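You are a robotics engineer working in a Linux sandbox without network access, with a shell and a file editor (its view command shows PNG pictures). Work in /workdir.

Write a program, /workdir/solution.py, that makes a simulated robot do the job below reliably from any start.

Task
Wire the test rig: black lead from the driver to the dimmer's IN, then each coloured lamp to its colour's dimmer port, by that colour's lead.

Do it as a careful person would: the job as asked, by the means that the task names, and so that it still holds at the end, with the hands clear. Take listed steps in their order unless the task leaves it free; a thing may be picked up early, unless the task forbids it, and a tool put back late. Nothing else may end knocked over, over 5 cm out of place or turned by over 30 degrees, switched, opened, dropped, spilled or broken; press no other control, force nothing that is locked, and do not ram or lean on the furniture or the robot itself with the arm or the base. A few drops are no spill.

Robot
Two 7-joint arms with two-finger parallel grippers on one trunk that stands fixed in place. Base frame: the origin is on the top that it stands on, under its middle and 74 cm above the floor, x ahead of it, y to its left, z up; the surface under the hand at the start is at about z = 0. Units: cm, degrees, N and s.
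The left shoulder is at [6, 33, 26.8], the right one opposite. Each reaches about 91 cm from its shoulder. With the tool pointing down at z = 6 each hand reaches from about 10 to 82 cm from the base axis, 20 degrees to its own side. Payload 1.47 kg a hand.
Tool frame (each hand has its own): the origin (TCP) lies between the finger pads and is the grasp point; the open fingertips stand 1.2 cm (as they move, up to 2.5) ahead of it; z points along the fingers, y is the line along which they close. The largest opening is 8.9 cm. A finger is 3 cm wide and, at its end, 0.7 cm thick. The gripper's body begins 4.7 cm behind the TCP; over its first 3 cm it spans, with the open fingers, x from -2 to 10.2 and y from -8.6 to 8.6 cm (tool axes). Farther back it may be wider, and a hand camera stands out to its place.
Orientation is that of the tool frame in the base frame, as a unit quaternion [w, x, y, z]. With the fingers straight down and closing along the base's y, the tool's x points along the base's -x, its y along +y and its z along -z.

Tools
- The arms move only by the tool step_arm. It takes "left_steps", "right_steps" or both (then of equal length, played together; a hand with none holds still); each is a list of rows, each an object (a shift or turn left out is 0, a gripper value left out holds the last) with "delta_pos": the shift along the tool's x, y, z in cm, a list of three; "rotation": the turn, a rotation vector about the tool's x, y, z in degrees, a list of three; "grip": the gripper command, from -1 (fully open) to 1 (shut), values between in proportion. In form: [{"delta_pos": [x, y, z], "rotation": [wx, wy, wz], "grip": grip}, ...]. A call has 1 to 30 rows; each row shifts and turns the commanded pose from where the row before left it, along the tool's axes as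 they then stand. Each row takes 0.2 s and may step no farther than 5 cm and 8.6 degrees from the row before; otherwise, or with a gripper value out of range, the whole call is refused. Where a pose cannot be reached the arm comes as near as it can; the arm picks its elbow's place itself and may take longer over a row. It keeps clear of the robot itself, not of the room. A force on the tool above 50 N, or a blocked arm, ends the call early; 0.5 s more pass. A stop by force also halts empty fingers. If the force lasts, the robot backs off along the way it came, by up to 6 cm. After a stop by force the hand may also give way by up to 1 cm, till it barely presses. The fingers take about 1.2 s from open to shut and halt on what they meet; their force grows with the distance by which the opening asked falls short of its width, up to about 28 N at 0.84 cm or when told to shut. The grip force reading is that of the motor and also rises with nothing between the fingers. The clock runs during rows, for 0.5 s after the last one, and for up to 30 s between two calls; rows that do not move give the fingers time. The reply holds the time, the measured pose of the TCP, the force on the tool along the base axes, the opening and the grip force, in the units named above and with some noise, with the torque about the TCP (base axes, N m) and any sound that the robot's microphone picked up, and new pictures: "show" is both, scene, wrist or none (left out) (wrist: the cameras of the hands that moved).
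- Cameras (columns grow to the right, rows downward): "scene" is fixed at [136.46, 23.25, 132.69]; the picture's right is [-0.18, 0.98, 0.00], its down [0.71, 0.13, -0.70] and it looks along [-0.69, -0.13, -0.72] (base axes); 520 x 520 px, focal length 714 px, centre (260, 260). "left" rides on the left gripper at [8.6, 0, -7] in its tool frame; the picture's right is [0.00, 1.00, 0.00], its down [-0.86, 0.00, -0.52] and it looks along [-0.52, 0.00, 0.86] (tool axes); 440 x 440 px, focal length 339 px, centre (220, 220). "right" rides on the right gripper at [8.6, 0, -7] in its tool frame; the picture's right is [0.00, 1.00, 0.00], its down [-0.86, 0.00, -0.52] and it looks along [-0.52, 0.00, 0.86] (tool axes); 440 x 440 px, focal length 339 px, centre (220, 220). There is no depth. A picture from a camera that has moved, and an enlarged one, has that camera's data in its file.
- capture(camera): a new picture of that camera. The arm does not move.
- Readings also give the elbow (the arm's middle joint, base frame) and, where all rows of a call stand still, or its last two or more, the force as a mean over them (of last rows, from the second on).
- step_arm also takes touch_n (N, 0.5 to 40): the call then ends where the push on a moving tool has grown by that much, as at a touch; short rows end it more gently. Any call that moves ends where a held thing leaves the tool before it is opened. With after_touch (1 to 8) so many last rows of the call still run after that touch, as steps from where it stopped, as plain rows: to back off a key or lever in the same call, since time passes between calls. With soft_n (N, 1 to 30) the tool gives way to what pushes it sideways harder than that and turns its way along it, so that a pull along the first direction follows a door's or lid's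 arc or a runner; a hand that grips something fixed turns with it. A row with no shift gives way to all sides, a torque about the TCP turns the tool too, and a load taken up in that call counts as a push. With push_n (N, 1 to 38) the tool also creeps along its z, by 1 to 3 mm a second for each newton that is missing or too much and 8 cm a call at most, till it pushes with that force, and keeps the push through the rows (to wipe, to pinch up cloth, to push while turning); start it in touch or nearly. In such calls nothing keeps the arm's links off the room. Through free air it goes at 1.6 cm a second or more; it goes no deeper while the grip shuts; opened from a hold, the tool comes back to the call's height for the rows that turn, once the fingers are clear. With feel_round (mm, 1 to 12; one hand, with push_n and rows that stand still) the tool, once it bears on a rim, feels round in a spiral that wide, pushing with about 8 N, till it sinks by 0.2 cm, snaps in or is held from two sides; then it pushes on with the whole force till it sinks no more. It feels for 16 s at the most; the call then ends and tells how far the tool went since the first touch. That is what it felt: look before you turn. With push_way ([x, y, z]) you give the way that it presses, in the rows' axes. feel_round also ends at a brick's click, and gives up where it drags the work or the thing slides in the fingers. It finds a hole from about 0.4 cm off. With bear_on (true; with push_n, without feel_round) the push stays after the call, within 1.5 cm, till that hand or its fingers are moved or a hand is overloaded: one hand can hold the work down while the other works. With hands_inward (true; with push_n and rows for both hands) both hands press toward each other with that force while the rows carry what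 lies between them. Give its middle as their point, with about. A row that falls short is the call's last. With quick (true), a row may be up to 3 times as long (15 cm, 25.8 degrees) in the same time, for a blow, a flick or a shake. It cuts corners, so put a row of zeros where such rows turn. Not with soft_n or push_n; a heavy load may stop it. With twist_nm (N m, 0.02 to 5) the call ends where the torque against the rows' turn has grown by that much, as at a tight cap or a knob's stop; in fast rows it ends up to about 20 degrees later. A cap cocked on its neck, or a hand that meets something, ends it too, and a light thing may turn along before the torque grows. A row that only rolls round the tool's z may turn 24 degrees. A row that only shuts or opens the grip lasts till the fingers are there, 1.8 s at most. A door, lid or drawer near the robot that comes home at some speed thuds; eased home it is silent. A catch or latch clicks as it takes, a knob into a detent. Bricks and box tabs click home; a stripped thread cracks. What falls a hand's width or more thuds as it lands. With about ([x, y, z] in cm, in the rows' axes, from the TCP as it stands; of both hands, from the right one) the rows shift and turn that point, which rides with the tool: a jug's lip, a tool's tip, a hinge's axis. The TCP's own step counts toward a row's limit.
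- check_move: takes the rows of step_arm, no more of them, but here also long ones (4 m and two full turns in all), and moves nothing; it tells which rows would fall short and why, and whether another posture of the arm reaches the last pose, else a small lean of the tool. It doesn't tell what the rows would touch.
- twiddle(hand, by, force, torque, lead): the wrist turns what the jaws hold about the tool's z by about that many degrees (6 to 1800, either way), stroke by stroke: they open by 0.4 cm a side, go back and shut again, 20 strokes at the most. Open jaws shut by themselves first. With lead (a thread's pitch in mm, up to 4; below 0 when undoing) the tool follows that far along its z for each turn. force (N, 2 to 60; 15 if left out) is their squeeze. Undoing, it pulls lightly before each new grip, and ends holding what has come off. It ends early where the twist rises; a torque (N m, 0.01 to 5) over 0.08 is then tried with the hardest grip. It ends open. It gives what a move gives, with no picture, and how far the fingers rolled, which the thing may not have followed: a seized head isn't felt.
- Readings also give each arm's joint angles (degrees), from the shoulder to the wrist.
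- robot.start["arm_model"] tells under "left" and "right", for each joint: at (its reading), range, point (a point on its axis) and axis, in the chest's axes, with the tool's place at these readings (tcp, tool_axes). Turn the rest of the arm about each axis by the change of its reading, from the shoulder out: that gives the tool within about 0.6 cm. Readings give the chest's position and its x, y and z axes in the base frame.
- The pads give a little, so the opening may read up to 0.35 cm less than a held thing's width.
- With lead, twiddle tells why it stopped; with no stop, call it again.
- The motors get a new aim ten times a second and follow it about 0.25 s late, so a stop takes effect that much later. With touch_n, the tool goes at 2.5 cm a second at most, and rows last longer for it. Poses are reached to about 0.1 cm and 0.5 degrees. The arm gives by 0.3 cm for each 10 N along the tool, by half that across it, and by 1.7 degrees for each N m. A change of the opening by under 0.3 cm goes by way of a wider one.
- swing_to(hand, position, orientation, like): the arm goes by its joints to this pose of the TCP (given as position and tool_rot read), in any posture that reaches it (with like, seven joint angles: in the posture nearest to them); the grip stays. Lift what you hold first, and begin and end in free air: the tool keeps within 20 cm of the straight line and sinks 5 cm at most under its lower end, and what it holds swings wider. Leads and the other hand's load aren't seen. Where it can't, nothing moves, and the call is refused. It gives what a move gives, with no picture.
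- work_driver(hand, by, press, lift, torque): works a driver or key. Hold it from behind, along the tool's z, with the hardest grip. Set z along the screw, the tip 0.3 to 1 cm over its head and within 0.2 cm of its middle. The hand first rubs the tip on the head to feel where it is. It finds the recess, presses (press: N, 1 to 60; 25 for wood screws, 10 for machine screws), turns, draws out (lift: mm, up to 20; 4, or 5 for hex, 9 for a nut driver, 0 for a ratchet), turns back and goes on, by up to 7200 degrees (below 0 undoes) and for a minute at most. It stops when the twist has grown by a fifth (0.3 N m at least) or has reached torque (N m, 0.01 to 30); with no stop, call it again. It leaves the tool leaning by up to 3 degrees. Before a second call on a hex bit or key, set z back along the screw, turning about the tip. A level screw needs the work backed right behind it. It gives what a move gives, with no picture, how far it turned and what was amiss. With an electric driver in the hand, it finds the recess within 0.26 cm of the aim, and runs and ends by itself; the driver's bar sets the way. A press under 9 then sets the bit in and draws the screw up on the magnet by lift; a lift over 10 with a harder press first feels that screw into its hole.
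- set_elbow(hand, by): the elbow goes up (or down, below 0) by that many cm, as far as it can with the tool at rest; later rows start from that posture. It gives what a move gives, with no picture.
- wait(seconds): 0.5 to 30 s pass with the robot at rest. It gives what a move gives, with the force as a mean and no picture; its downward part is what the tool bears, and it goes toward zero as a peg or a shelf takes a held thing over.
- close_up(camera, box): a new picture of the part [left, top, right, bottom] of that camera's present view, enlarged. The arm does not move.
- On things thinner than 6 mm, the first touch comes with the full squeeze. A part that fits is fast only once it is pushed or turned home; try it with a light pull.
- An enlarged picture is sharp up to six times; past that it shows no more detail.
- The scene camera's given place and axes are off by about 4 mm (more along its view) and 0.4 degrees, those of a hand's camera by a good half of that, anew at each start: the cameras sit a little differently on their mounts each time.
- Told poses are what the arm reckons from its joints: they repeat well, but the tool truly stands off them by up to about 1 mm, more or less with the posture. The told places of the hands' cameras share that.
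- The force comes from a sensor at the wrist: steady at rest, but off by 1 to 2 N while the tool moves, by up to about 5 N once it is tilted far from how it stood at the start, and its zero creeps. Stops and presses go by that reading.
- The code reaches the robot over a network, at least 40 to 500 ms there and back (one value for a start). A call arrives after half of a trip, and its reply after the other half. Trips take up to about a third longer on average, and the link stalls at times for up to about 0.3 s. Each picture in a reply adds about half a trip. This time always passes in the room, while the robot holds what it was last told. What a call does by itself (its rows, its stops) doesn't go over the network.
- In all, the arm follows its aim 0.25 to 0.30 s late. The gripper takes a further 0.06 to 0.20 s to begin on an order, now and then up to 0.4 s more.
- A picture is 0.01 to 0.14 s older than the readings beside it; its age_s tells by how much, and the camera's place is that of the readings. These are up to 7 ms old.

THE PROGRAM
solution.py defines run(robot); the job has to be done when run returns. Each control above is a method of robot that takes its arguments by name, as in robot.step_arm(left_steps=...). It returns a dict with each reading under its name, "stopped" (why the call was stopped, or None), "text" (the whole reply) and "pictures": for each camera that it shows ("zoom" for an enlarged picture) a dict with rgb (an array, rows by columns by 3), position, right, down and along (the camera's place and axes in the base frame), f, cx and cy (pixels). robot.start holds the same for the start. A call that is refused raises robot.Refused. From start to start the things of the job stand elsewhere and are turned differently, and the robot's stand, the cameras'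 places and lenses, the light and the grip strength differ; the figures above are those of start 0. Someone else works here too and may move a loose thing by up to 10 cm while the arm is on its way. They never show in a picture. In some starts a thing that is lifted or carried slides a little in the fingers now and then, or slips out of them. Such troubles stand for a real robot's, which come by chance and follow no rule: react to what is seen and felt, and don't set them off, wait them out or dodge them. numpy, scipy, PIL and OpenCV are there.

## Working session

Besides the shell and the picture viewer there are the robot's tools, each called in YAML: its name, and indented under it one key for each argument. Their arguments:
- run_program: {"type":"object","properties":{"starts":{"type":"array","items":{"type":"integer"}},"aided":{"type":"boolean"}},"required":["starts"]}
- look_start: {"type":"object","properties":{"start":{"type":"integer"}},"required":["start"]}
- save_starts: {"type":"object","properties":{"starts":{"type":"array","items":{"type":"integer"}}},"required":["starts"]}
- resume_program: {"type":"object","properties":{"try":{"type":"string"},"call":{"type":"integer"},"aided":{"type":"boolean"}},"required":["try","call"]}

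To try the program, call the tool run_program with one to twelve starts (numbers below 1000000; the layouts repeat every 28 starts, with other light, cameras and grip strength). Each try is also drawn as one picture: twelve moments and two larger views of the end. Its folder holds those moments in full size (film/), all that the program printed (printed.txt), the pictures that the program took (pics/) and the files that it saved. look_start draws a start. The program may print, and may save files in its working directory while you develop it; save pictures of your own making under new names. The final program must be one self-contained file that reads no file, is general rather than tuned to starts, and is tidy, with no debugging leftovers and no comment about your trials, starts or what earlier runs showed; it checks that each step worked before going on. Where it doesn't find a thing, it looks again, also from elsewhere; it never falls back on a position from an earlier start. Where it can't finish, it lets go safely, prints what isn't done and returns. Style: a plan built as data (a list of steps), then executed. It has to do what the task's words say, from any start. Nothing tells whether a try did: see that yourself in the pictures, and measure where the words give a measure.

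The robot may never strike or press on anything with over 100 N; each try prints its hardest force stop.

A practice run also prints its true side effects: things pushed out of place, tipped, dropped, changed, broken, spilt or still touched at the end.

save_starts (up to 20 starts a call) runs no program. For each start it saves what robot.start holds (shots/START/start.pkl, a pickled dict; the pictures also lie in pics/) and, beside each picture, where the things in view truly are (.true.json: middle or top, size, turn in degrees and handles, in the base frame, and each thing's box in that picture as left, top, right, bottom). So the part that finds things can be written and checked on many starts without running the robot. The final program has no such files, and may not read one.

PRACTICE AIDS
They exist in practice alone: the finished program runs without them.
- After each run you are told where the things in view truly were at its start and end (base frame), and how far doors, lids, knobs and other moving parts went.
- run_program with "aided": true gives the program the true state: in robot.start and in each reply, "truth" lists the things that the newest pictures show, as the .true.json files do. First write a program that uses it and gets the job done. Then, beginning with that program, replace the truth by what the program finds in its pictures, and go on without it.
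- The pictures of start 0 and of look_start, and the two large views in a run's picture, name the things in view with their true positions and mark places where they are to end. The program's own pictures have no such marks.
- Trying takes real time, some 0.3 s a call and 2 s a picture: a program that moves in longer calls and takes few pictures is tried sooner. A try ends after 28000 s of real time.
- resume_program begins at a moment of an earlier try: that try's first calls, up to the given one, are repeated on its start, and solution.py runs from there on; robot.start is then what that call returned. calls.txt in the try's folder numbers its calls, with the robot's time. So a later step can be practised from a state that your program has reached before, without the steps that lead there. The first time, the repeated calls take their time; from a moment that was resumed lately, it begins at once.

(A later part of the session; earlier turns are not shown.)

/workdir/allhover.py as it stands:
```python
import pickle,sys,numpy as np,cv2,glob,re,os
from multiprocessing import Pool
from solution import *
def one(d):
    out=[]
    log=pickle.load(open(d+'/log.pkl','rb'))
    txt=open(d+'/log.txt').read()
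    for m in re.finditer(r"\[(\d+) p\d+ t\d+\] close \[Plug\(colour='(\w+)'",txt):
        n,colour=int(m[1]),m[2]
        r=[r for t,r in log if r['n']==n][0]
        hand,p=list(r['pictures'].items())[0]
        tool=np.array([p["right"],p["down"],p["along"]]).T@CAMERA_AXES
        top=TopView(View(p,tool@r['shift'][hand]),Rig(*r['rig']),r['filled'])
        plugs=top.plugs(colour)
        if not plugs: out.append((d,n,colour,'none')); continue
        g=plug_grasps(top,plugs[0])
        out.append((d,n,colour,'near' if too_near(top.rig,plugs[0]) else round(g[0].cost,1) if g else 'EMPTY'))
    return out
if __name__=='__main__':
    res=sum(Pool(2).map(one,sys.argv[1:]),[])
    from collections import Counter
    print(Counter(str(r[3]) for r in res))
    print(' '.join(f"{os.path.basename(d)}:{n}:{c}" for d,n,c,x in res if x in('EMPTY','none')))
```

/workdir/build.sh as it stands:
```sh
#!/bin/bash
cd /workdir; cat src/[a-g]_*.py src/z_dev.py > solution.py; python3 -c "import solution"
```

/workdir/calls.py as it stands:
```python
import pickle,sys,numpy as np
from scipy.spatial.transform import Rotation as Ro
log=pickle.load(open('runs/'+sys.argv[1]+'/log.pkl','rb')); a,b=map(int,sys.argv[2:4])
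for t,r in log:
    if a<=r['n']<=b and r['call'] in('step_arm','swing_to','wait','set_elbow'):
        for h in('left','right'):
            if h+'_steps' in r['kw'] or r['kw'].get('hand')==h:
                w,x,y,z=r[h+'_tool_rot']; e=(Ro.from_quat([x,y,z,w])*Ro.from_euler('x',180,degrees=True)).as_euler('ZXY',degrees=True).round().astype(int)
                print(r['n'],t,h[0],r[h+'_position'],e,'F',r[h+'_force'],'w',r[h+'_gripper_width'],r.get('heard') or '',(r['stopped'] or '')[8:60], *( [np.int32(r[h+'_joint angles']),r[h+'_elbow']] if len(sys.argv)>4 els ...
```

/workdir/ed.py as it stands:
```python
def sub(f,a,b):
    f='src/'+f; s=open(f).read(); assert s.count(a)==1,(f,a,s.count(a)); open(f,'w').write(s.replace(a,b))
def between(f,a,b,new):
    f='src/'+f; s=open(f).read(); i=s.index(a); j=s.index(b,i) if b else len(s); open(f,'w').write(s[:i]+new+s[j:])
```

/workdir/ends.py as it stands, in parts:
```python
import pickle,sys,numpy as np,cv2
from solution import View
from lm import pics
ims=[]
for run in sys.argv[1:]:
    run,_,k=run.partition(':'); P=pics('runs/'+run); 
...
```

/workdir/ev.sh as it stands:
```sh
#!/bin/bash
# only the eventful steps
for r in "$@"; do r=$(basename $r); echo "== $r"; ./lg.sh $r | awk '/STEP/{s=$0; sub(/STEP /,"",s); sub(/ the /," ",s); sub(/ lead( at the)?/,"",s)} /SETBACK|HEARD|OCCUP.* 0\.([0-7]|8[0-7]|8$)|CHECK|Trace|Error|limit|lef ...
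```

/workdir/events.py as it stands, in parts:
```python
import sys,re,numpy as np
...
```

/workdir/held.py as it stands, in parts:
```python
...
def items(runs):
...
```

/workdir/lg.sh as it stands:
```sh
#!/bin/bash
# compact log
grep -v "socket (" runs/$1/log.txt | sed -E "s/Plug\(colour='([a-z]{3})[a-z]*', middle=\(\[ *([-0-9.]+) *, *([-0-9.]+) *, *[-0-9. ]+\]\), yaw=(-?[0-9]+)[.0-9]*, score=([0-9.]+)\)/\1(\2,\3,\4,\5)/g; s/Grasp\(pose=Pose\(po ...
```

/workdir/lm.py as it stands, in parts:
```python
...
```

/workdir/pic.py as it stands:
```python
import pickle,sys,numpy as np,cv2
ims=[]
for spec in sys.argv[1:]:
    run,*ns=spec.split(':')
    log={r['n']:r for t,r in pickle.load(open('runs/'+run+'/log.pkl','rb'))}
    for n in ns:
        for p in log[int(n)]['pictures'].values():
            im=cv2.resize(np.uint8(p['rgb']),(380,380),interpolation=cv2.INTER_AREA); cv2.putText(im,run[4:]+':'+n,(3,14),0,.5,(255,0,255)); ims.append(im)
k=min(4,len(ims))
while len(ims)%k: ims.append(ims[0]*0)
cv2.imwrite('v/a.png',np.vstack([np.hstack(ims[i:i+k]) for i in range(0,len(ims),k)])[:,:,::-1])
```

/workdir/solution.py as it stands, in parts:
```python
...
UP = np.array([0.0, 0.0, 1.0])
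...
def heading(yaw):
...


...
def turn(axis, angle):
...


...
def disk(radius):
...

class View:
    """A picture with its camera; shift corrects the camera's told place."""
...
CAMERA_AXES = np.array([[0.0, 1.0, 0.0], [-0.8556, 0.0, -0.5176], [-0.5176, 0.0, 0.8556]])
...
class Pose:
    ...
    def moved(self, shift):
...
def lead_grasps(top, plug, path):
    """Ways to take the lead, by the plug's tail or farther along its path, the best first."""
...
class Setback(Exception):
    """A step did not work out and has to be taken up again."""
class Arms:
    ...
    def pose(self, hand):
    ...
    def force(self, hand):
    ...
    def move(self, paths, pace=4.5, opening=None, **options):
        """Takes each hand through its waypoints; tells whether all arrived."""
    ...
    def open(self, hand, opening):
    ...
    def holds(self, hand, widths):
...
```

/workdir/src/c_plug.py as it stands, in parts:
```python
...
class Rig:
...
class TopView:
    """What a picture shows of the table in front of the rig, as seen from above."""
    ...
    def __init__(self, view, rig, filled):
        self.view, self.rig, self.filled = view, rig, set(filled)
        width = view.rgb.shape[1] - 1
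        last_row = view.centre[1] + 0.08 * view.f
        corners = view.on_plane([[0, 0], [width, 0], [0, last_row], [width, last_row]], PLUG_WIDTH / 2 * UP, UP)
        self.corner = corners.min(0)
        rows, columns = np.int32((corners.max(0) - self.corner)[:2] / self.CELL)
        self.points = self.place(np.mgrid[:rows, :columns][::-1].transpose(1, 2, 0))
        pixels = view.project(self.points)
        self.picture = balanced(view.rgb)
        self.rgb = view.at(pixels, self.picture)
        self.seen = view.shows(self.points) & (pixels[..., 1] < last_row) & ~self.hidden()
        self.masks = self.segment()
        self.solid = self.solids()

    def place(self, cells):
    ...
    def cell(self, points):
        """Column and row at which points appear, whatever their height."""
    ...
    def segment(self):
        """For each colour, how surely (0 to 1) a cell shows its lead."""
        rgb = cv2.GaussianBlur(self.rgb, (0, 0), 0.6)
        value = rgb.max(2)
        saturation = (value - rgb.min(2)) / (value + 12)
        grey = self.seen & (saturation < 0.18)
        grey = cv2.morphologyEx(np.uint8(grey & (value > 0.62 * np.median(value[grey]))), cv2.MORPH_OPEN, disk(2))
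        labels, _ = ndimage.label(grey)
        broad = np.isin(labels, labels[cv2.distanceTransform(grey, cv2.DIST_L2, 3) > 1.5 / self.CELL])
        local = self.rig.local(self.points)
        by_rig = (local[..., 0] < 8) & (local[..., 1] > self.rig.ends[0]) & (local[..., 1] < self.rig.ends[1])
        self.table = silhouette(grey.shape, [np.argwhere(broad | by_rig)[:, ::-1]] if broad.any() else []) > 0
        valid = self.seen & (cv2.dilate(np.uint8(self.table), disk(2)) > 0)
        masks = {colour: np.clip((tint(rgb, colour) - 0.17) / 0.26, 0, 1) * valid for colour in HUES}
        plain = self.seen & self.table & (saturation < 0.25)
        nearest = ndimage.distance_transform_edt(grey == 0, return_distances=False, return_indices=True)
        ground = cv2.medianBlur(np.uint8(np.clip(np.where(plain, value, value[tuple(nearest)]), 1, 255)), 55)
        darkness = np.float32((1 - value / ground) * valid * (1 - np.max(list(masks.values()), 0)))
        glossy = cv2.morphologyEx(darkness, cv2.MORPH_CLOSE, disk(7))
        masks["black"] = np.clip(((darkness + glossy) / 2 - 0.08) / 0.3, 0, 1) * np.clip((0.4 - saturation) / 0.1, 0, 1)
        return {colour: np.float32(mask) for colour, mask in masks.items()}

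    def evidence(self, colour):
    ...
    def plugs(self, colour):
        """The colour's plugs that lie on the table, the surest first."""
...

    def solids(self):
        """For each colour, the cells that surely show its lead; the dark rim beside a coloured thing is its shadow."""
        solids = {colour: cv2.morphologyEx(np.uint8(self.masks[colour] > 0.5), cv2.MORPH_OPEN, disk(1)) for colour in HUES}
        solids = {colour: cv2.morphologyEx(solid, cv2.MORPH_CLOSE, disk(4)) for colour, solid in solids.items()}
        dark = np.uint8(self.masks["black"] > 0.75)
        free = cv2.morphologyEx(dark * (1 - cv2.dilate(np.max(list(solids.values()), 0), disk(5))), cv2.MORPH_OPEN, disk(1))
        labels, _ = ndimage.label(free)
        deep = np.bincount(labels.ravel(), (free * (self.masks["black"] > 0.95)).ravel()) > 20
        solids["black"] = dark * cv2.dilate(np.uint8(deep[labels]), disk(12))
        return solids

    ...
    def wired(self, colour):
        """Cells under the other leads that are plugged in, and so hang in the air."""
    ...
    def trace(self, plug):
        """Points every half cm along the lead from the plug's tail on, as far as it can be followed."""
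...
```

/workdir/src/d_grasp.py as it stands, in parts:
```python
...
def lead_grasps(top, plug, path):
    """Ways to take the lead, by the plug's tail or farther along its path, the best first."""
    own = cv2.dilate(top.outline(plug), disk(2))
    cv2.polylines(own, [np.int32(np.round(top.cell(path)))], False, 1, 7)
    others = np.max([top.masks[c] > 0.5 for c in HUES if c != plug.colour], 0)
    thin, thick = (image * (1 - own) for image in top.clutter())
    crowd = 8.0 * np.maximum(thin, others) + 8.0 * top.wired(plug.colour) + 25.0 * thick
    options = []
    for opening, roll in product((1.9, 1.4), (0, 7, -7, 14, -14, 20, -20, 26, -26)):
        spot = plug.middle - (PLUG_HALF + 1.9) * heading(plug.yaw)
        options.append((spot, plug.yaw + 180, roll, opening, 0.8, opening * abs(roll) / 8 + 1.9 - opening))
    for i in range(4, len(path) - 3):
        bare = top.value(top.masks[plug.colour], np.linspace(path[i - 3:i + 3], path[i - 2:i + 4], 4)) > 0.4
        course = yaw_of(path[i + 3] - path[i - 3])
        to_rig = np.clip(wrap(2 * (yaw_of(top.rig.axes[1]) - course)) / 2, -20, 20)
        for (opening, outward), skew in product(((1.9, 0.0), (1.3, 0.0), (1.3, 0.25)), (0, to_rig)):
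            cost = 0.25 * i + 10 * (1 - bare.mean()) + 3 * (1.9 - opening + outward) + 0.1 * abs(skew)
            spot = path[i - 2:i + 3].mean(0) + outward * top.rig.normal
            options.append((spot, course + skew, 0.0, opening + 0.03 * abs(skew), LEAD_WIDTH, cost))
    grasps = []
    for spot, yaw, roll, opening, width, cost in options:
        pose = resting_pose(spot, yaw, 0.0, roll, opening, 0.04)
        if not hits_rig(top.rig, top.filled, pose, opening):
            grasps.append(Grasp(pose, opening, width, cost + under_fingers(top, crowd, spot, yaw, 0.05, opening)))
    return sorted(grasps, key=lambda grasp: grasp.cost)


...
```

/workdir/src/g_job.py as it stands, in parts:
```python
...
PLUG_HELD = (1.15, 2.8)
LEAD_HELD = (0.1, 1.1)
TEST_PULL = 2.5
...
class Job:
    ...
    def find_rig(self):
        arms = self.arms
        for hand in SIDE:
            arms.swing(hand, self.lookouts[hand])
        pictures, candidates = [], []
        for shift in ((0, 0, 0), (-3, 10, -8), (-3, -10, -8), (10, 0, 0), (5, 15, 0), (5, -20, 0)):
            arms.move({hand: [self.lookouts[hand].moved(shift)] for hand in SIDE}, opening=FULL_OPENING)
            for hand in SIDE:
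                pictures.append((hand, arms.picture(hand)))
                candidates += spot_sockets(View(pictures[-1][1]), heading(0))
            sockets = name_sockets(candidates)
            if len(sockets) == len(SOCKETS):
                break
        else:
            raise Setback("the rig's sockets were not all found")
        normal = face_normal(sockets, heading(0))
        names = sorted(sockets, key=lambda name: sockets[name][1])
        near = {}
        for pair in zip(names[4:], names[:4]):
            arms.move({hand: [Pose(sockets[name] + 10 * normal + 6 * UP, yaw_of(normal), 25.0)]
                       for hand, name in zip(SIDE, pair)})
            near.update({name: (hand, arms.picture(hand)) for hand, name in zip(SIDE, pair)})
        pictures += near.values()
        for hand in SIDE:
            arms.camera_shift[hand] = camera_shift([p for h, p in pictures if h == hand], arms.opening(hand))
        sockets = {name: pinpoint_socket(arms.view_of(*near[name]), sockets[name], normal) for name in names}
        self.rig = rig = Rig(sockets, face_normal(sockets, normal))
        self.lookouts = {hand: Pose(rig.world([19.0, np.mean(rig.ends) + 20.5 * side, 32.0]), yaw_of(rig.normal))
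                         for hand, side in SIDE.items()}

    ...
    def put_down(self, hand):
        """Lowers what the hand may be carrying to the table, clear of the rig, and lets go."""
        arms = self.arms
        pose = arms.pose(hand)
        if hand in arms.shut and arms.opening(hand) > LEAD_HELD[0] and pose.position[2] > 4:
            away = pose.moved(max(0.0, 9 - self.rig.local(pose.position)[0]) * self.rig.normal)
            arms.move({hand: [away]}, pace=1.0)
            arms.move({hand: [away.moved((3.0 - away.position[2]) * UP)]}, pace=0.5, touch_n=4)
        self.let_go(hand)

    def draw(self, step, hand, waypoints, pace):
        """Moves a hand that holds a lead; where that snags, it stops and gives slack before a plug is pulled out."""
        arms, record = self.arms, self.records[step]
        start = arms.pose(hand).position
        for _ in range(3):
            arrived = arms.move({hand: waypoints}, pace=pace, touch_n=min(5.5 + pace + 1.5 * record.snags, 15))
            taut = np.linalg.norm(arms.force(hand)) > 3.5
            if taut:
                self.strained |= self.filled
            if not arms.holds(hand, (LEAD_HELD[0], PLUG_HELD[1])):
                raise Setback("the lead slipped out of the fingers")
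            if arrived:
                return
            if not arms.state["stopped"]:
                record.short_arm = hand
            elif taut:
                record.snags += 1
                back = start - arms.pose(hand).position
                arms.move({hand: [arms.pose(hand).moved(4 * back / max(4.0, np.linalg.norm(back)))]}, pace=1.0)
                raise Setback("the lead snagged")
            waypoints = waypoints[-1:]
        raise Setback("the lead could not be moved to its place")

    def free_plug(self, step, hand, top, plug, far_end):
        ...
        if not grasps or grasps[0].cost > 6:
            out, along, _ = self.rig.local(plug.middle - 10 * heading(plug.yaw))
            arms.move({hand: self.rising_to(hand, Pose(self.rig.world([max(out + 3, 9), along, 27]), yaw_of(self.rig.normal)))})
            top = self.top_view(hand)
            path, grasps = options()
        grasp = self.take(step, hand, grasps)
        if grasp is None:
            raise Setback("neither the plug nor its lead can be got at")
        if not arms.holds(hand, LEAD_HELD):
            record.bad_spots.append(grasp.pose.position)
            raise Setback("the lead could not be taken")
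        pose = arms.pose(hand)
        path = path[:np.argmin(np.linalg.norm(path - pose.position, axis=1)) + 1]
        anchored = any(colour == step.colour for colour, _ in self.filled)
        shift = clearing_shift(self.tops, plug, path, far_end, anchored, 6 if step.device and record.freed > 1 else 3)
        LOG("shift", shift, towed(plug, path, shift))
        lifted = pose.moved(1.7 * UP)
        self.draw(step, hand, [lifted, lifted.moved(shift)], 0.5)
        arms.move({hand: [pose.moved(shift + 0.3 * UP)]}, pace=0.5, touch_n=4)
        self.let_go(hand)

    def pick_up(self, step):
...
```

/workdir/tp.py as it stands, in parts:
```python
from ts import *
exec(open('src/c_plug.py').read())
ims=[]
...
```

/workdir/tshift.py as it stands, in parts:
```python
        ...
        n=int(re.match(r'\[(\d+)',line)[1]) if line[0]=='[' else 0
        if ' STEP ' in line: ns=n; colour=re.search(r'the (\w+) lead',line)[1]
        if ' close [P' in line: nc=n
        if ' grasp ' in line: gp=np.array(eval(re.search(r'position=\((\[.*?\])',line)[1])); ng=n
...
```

```bash
cd /workdir; ./ev.sh runs/018_* | grep -v "lay out.*FREED"; python3 events.py runs/018_*; python3 ends.py 018_start1005 018_start1007 018_start1010 018_start1024
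```

```text
== 018_start1003
[117 p37 t207] plug in yellow dimmer: FREED
== 018_start1004
[67 p23 t116] plug in black dimmer: FREED
[167 p51 t301] plug in red dimmer: FREED
[225 p67 t412] plug in blue dimmer: FREED
== 018_start1005
[96 p32 t157] plug in yellow dimmer: FREED
[172 p53 t281] plug in blue lamp: FREED
[215 p68 t344] plug in blue dimmer: FREED
== 018_start1006
[41 p17 t63] plug in black dimmer: FREED
[54 p20 t85] plug in black dimmer: FREED
[112 p37 t184] plug in yellow dimmer: FREED
== 018_start1007
[195 p59 t320] plug in blue dimmer: the lead could not be taken
[206 p63 t339] plug in blue dimmer: FREED
== 018_start1008
[41 p17 t69] plug in black dimmer: FREED
[96 p32 t169] plug in yellow dimmer: FREED
[111 p36 t202] plug in yellow dimmer: FREED
[126 p40 t230] plug in yellow dimmer: FREED
[181 p55 t330] plug in red dimmer: FREED
== 018_start1009
[83 p29 t130] plug in yellow dimmer: FREED
== 018_start1010
[109 p35 t164] plug in yellow dimmer:   STOP (right hand): the held thing left the tool
[109 p35 t164] plug in yellow dimmer: the lead snagged
[122 p38 t185] plug in yellow dimmer:   HEARD pop
[122 p38 t185] plug in yellow dimmer:   STOP (right hand): the held thing left the tool
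[122 p38 t185] plug in yellow dimmer: the lead snagged
[122 p38 t185] plug in yellow dimmer:   OCCUPANCY plug in the black lead at the dimmer 0.41
[148 p43 t230] plug in black dimmer: the plug is out of its socket
[156 p45 t242] plug in black dimmer: FREED
[169 p48 t262] plug in black dimmer: FREED
[214 p59 t330] plug in yellow dimmer: FREED
[313 p86 t484] plug in blue dimmer: FREED
== 018_start1024
[124 p38 t194] plug in yellow dimmer:   STOP (right hand): the held thing left the tool
[124 p38 t194] plug in yellow dimmer: FREED
[138 p41 t217] plug in yellow dimmer: the lead snagged
[173 p50 t273] plug in red lamp: FREED
018_start1003 205 slide [-0.63  2.23  4.94] [-0.68  2.31  0.44]
018_start1008 206 slide [-0.59  2.08  6.36] [-0.79  2.28  4.86]
018_start1010 258 slide [-0.63  2.01  6.39] [-0.8   2.21  4.89]
```

View /workdir/v/a.png

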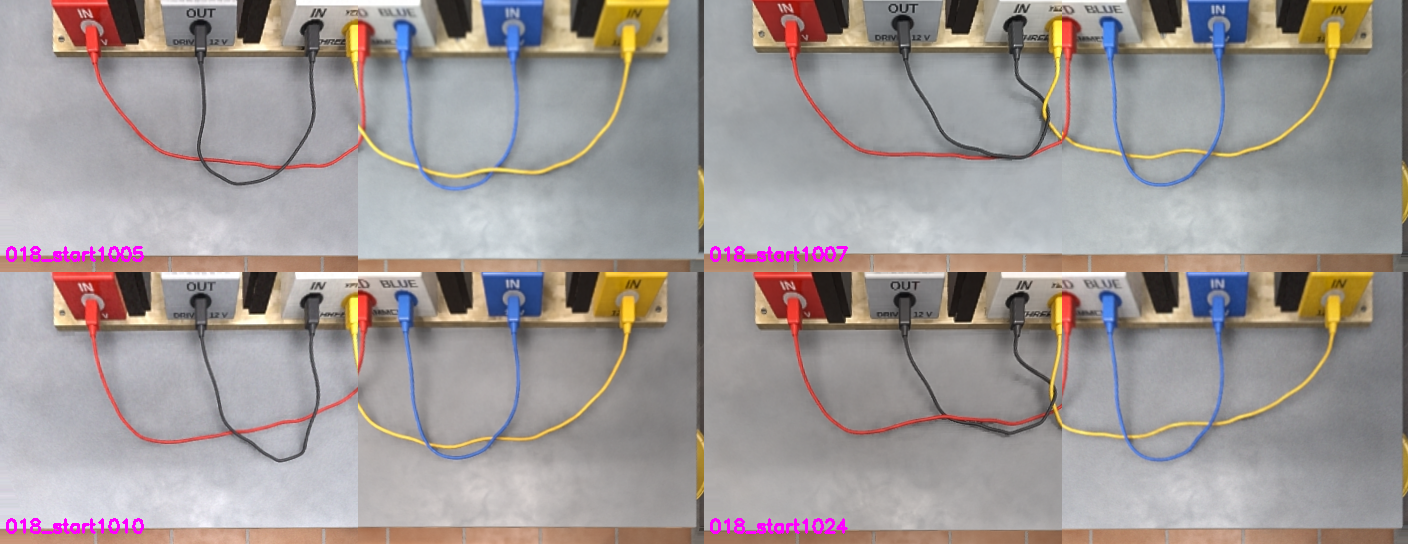

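```bash
cd /workdir && ./lg.sh 018_start1010 | awk '/^\[(109|1[123][0-9]) /' | grep "grasp\|width\|STOP\|HEARD\|shift" | cut -c1-130; python3 calls.py 018_start1010 114 118; python3 calls.py 018_start1010 127 132;  python3 calls.py 018_start1024 129 133; python3 calls.py 018_start1024 143 147; python3 story.py 018_start1010 100 142; cp v/a.png v/b.png; python3 story.py 018_start1024 120 155; python3 -c "
import cv2,numpy as np
cv2.imwrite('v/b.png',np.vstack([cv2.imread('v/b.png'),cv2.imread('v/a.png')]))"; python3 pic.py 018_start1010:111:124 018_start1024:126:140;  python3 -c "
import cv2,numpy as np
a=cv2.imread('v/a.png');b=cv2.imread('v/b.png')
cv2.imwrite('v/a.png',np.vstack([b,cv2.resize(a,(b.shape[1],396))]))"
```

```text
[112 p36 t168] grasp right [40.13, -3.72, 2.52]), y111.25, t0.0, r0.0), o1.9, width=0.4, c1.0)
[115 p36 t174] width 0.51 27.9
[115 p36 t174] shift [3.9 2.25 0. ] (([45.74, -5.63, 0.7 ]), -68.25)
[116 p36 t177] STOP (right hand): touch; the commanded pose now 
[117 p36 t178] STOP (right hand): the held thing left the tool
[125 p39 t190] grasp right [40.47, -3.36, 2.52]), y110.75, t0.0, r0.0), o1.9, width=0.4, c1.25)
[128 p39 t199] width 0.51 28.5
[128 p39 t199] shift [5.2 3. 0. ] (([47.23, -4.58, 0.7 ]), -71.25)
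[129 p39 t202] STOP (right hand): touch; the commanded pose now 
[130 p39 t204] HEARD pop
[130 p39 t204] STOP (right hand): touch
[131 p39 t205] STOP (right hand): touch
[132 p39 t206] STOP (right hand): the held thing left the tool
114 take r [40.07, -3.75, 2.56] [111   0   0] F [-0.1, 0.2, 0.9] w 1.89  
115 take r [40.07, -3.75, 2.56] [111   0   0] F [0.2, -0.2, -0.1] w 0.51  
116 draw r [41.9, -2.57, 4.2] [111   0   0] F [-3.7, -0.6, 0.6] w 0.56  in row 12 (right hand): the force on the tool change
117 draw r [40.53, -3.61, 2.93] [111   0   0] F [-0.3, -0.3, -0.3] w 0.51  in row 3 (right hand): the held thing left the tool;
118 let_go r [40.54, -3.6, 2.93] [111   0   0] F [-0.3, -0.1, 0.3] w 2.24  
127 take r [40.47, -3.41, 2.55] [111   0   0] F [-0.4, 0.4, 1.2] w 1.92  
128 take r [40.48, -3.4, 2.55] [111   0   0] F [0.0, -0.1, 0.0] w 0.51  
129 draw r [41.77, -2.42, 4.02] [111   1   0] F [-3.4, -0.5, 0.5] w 0.56  in row 11 (right hand): the force on the tool change
130 draw r [42.12, -2.18, 3.99] [111   1   0] F [-0.8, -0.3, 0.0] w 0.51 pop in row 4 (right hand): the force on the tool changed
131 draw r [42.63, -2.05, 3.89] [111   2   1] F [-2.9, -2.0, 0.4] w 0.56  in row 4 (right hand): the force on the tool changed
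132 draw r [41.15, -2.87, 3.02] [111   1   1] F [-0.4, -0.1, -0.9] w 0.51  in row 3 (right hand): the held thing left the tool;
129 take r [39.86, -4.11, 2.6] [110   0   0] F [-0.3, 0.0, 0.5] w 1.93  
130 take r [39.87, -4.12, 2.6] [110   0   0] F [-0.1, -0.3, 0.1] w 0.59  
131 draw r [38.94, -3.78, 4.31] [110   0   0] F [-0.2, 0.2, -0.6] w 0.56  in row 8 (right hand): the held thing left the tool;
132 draw r [34.08, -2.62, 4.33] [110   0   0] F [0.3, -0.3, 0.1] w 0.59  
133 free_plug r [34.15, -2.58, 2.86] [110   0   0] F [0.1, -0.3, 0.2] w 0.59  
143 take r [36.86, -3.6, 2.58] [116   0   0] F [-1.2, -0.7, 2.8] w 1.93  
144 take r [36.88, -3.59, 2.54] [117   0   0] F [0.2, -0.1, 2.1] w 0.53  
145 draw r [41.03, -1.2, 4.09] [117   0   0] F [-2.5, -1.4, 0.6] w 0.53  in row 16 (right hand): the force on the tool change
146 draw r [41.14, -1.13, 4.02] [116   0   0] F [-3.7, -1.6, 0.3] w 0.56  in row 3 (right hand): the force on the tool changed
147 draw r [37.98, -2.94, 3.0] [116  -1   0] F [-0.1, 0.1, -0.2] w 0.56  
```

View /workdir/v/a.png

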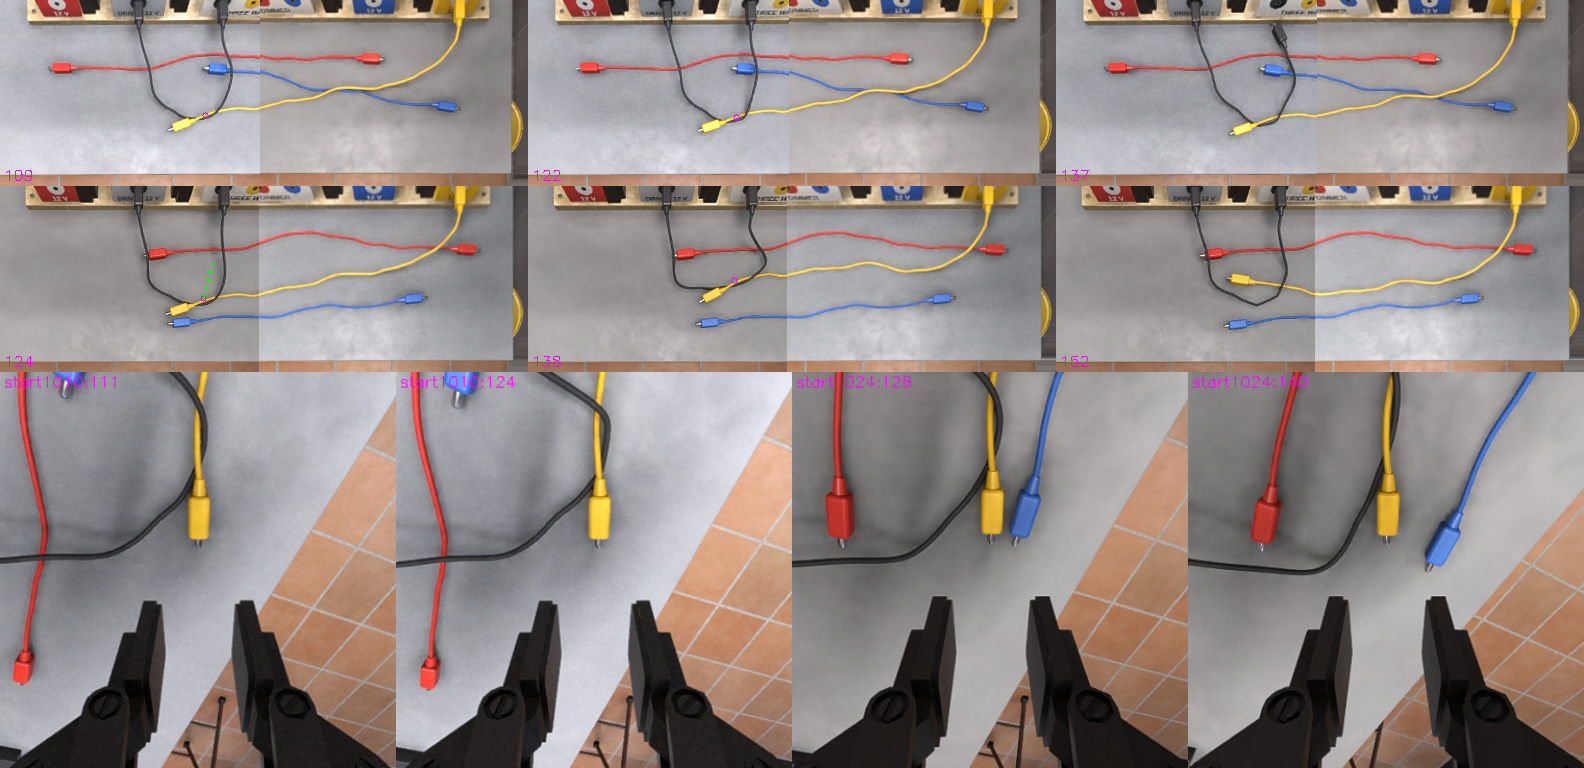

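```bash
cd /workdir && grep -h -A4 " grasp .*width=0.4" runs/01[4-8]_*/log.txt | grep " width [0-9]" | awk '{printf "%s\n",$5}' | sort -n | uniq -c | awk '{printf "%s:%s ",$2,$1}'; echo; grep -h -A4 " grasp .*width=0.8" runs/01[4-8]_*/log.txt | grep " width [0-9]" | awk '{printf "%s\n",$5}' | sort -n | uniq -c | awk '{printf "%s:%s ",$2,$1}'; echo; python3 - <<'E'
from ed import *
sub('c_plug.py','''        solids["black"] = dark * cv2.dilate(np.uint8(deep[labels]), disk(12))
''','''        solids["black"] = np.uint8(deep[labels])
        for _ in range(4):
            solids["black"] = dark * cv2.dilate(solids["black"], disk(8))
''')
sub('g_job.py','''            taut = np.linalg.norm(arms.force(hand)) > 3.5
''','''            taut = np.linalg.norm(arms.force(hand)) > (3.5 if arrived else 2.2)
''')
sub('g_job.py','''        if not arms.holds(hand, LEAD_HELD):
            record.bad_spots.append(grasp.pose.position)
            raise Setback("the lead could not be taken")
''','''        record.bad_spots.append(grasp.pose.position)
        if not arms.holds(hand, (LEAD_HELD, grasp.width + 0.08)):
            raise Setback("the lead could not be taken on its own")
''')
sub('g_job.py','''        arms.move({hand: [pose.moved(shift + 0.3 * UP)]}, pace=0.5, touch_n=4)
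''','''        arms.move({hand: [pose.moved(shift + 0.3 * UP)]}, pace=0.5, touch_n=4)
        record.bad_spots.clear()
''')
s=open('src/g_job.py').read()
s=s.replace('LEAD_HELD[0]','LEAD_HELD').replace('LEAD_HELD = (0.1, 1.1)','LEAD_HELD = 0.1')
open('src/g_job.py','w').write(s)
E
./build.sh; cat > tlead.py <<'E'
import pickle,sys,numpy as np,cv2,re,os
from solution import *
def tv(r):
    hand,p=list(r['pictures'].items())[0]
    tool=np.array([p["right"],p["down"],p["along"]]).T@CAMERA_AXES
    return TopView(View(p,tool@r['shift'][hand]),Rig(*r['rig']),r['filled'])
ims=[]
for d in sys.argv[1:]:
    log=pickle.load(open(d+'/log.pkl','rb')); byn={r['n']:r for t,r in log}
    for line in open(d+'/log.txt'):
        n=int(re.match(r'\[(\d+)',line)[1]) if line[0]=='[' else 0
        if ' STEP ' in line: colour=re.search(r'the (\w+) lead',line)[1]; lay='lay out' in line
        if ' close [P' in line: nc=n
        if ' grasp ' in line and 'width=1.4' not in line and not lay:
            top=tv(byn[nc]); plug=top.plugs(colour)[0]
            top=tv([r for t,r in log if r['n']<=n and r.get('pictures')][-1])
            path=top.trace(plug); gs=lead_grasps(top,plug,path); im=np.uint8(top.rgb.clip(0,255)).copy()
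            im[top.wired(colour)>0]=im[top.wired(colour)>0]//2+np.uint8([0,90,90])
            for p in top.cell(path): cv2.circle(im,tuple(np.int32(p).tolist()),0,(255,0,255))
            c=top.cell(plug.middle-4*heading(plug.yaw))
            if gs:
                g=gs[0]; q=np.array([[-1.5,-1,0],[1.5,-1,0],[1.5,1,0],[-1.5,1,0]])*[1,g.opening/2+.7,0]@turn('z',g.pose.yaw).T+g.pose.position*[1,1,0]+.3*UP
                cv2.polylines(im,[np.int32(top.cell(q))],True,(0,255,0)); c=top.cell((plug.middle+q.mean(0))/2)
            im=cv2.getRectSubPix(im,(195,130),(float(c[0]),float(c[1])))
            cv2.putText(im,f'{d[14:]} {n} '+(f'{gs[0].cost:.1f}' if gs else '-'),(3,124),0,0.4,(255,255,255),1); ims.append(im)
while len(ims)%8: ims.append(ims[0]*0)
cv2.imwrite('v/a.png',np.vstack([np.hstack(ims[i:i+8]) for i in range(0,len(ims),8)])[:,:,::-1])
E
python3 tlead.py runs/01[78]_*; python3 allhover.py runs/014_* | head -1
```

```text
0.0:1 0.16:1 0.19:1 0.28:3 0.29:2 0.3:2 0.31:3 0.32:12 0.33:6 0.34:2 0.35:12 0.36:21 0.37:9 0.51:2 0.53:1 0.59:1 1.27:1 1.33:1 
0.0:1 0.37:1 0.72:3 0.73:1 0.74:1 0.75:4 0.76:12 0.77:8 0.78:8 0.79:5 0.8:2 0.81:3 0.85:1 1.88:1 
Counter({'0.0': 38, 'near': 15, 'EMPTY': 14, '0.6': 4, '2.8': 2, '1.0': 2, '2.5': 1, '1.5': 1, '2.4': 1, '2.9': 1})
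```

View /workdir/v/a.png

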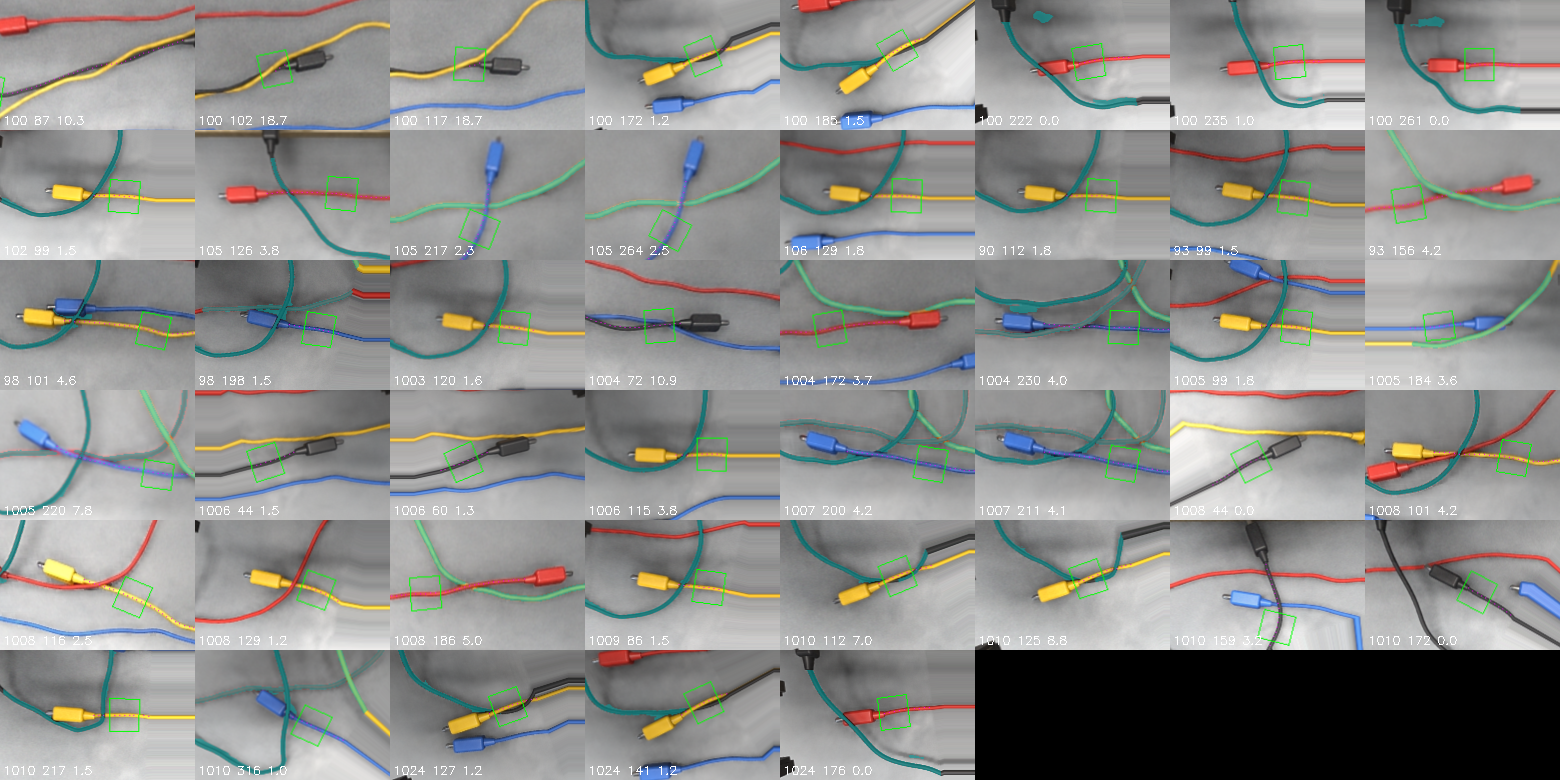

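```bash
cd /workdir && python3 - <<'E'
from ed import *
sub('c_plug.py','''        darkness = np.float32((1 - value / ground) * valid * (1 - np.max(list(masks.values()), 0)))
''','''        self.darkness = darkness = np.float32((1 - value / ground) * valid * (1 - np.max(list(masks.values()), 0)))
''')
E
./build.sh; cat > tdark.py <<'E'
import pickle,sys,numpy as np,cv2,re,os
from solution import *
def tv(r):
    hand,p=list(r['pictures'].items())[0]
    tool=np.array([p["right"],p["down"],p["along"]]).T@CAMERA_AXES
    return TopView(View(p,tool@r['shift'][hand]),Rig(*r['rig']),r['filled'])
out=[];ref=[]
for d in sys.argv[1:]:
    byn={r['n']:r for t,r in pickle.load(open(d+'/log.pkl','rb'))}
    for m in re.finditer(r"\[(\d+) p\d+ t\d+\] close \[Plug\(colour='(\w+)'",open(d+'/log.txt').read()):
        if m[2]=='black': continue
        top=tv(byn[int(m[1])]); plug=top.plugs(m[2])[0]; path=top.trace(plug)
        band=np.zeros(top.seen.shape,np.uint8); cv2.polylines(band,[np.int32(top.cell(path))],False,1,12)
        D=cv2.erode(top.darkness,np.ones((2,2)))
        v=np.sort(D[(band>0)&(top.solid['black']==0)])
        out.append((round(float(v[-8]),2) if len(v)>8 else 0,d[14:]+':'+m[1]))
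        if top.solid['black'].sum()>300: ref.append(np.percentile(D[top.solid['black']>0],70))
out.sort(reverse=True); print(out[:22]); print(np.percentile([o[0] for o in out],[50,75,90]),np.percentile(ref,[0,10,50,90]))
E
python3 tdark.py runs/01[478]_*
```

```text
[(0.57, '100:171'), (0.56, '1024:126'), (0.53, '100:184'), (0.52, '1024:140'), (0.47, '34:200'), (0.37, '1008:141'), (0.31, '34:216'), (0.3, '34:147'), (0.29, '1010:124'), (0.29, '100:198'), (0.29, '1005:217'), (0.29, '1005:132'), (0.28, '32:184'), (0.27, '1007:223'), (0.26, '32:197'), (0.26, '1010:328'), (0.26, '1010:111'), (0.26, '1005:98'), (0.25, '94:85'), (0.25, '48:125'), (0.25, '34:247'), (0.25, '1010:315')]
[0.17 0.2  0.25] [0.4  0.48 0.51 0.54]
```

```bash
cd /workdir && python3 - <<'E'
from ed import *
sub('c_plug.py','self.darkness = darkness = ','darkness = ')
sub('c_plug.py','''        self.masks = self.segment()
        self.solid = self.solids()
''','''        self.masks, darkness = self.segment()
        self.solid = self.solids(darkness)
''')
sub('c_plug.py','''"""For each colour, how surely (0 to 1) a cell shows its lead."""''','''"""For each colour, how surely (0 to 1) a cell shows its lead; and how much darker than the table it is."""''')
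sub('c_plug.py','for colour, mask in masks.items()}\n','for colour, mask in masks.items()}, darkness\n')
sub('c_plug.py','def solids(self):','def solids(self, darkness):')
sub('c_plug.py','''np.uint8(deep[labels])
''','''np.uint8(deep[labels] | (cv2.erode(darkness, np.ones((2, 2))) > 0.44) & ~pins)
''')
sub('c_plug.py','''        labels, _ = ndimage.label(free)
''','''        pins = cv2.dilate(cv2.erode(coloured, disk(5)), disk(18)) > 0
        labels, _ = ndimage.label(free)
''')
sub('c_plug.py','''        dark = np.uint8(self.masks["black"] > 0.75)
        free = cv2.morphologyEx(dark * (1 - cv2.dilate(np.max(list(solids.values()), 0), disk(5))), cv2.MORPH_OPEN, disk(1))
''','''        coloured, dark = np.max(list(solids.values()), 0), np.uint8(self.masks["black"] > 0.75)
        free = cv2.morphologyEx(dark * (1 - cv2.dilate(coloured, disk(5))), cv2.MORPH_OPEN, disk(1))
''')
E
./build.sh; python3 tlead.py runs/017_start100 runs/018_start1024 runs/018_start1010; python3 allhover.py runs/014_* | head -1; python3 - <<'E'
import cv2
im=cv2.imread('/workdir/v/a.png'); print(im.shape)
E
```

```text
Counter({'0.0': 38, 'near': 15, 'EMPTY': 14, '0.6': 4, '2.8': 2, '1.0': 2, '2.5': 1, '1.5': 1, '2.4': 1, '2.9': 1})
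(390, 1560, 3)
```

View /workdir/v/a.png

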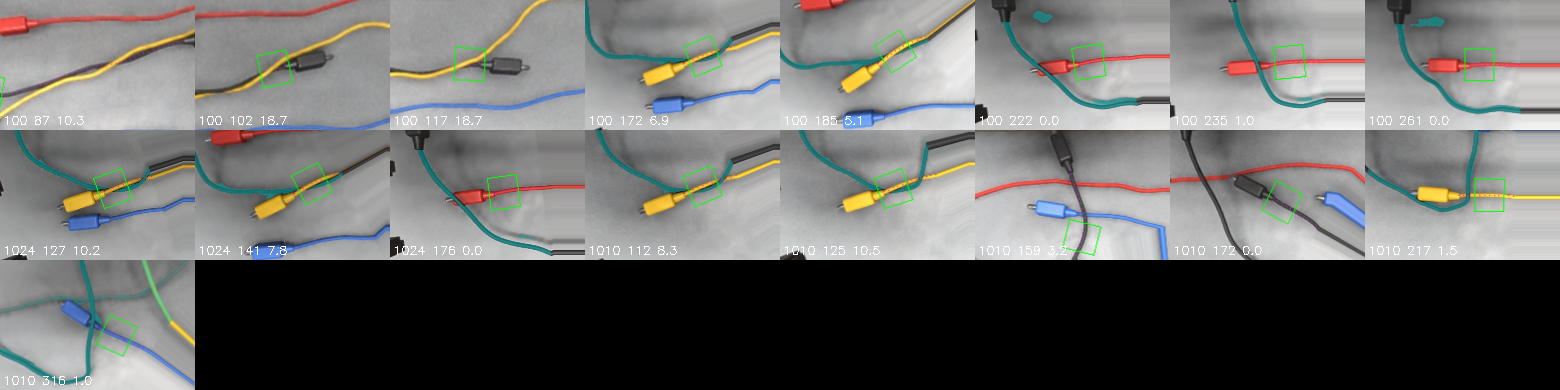

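```bash
cd /workdir && sed -i 's/8.0 \* top.wired(plug.colour) + 25.0/16.0 * top.wired(plug.colour) + 25.0/' src/d_grasp.py && ./build.sh && python3 -c "import solution; print([ (s,s%28) for s in (1010,1024,20020,20024,20035,20039,20040,20041)])"
```

```text
[(1010, 2), (1024, 16), (20020, 0), (20024, 4), (20035, 15), (20039, 19), (20040, 20), (20041, 21)]
```

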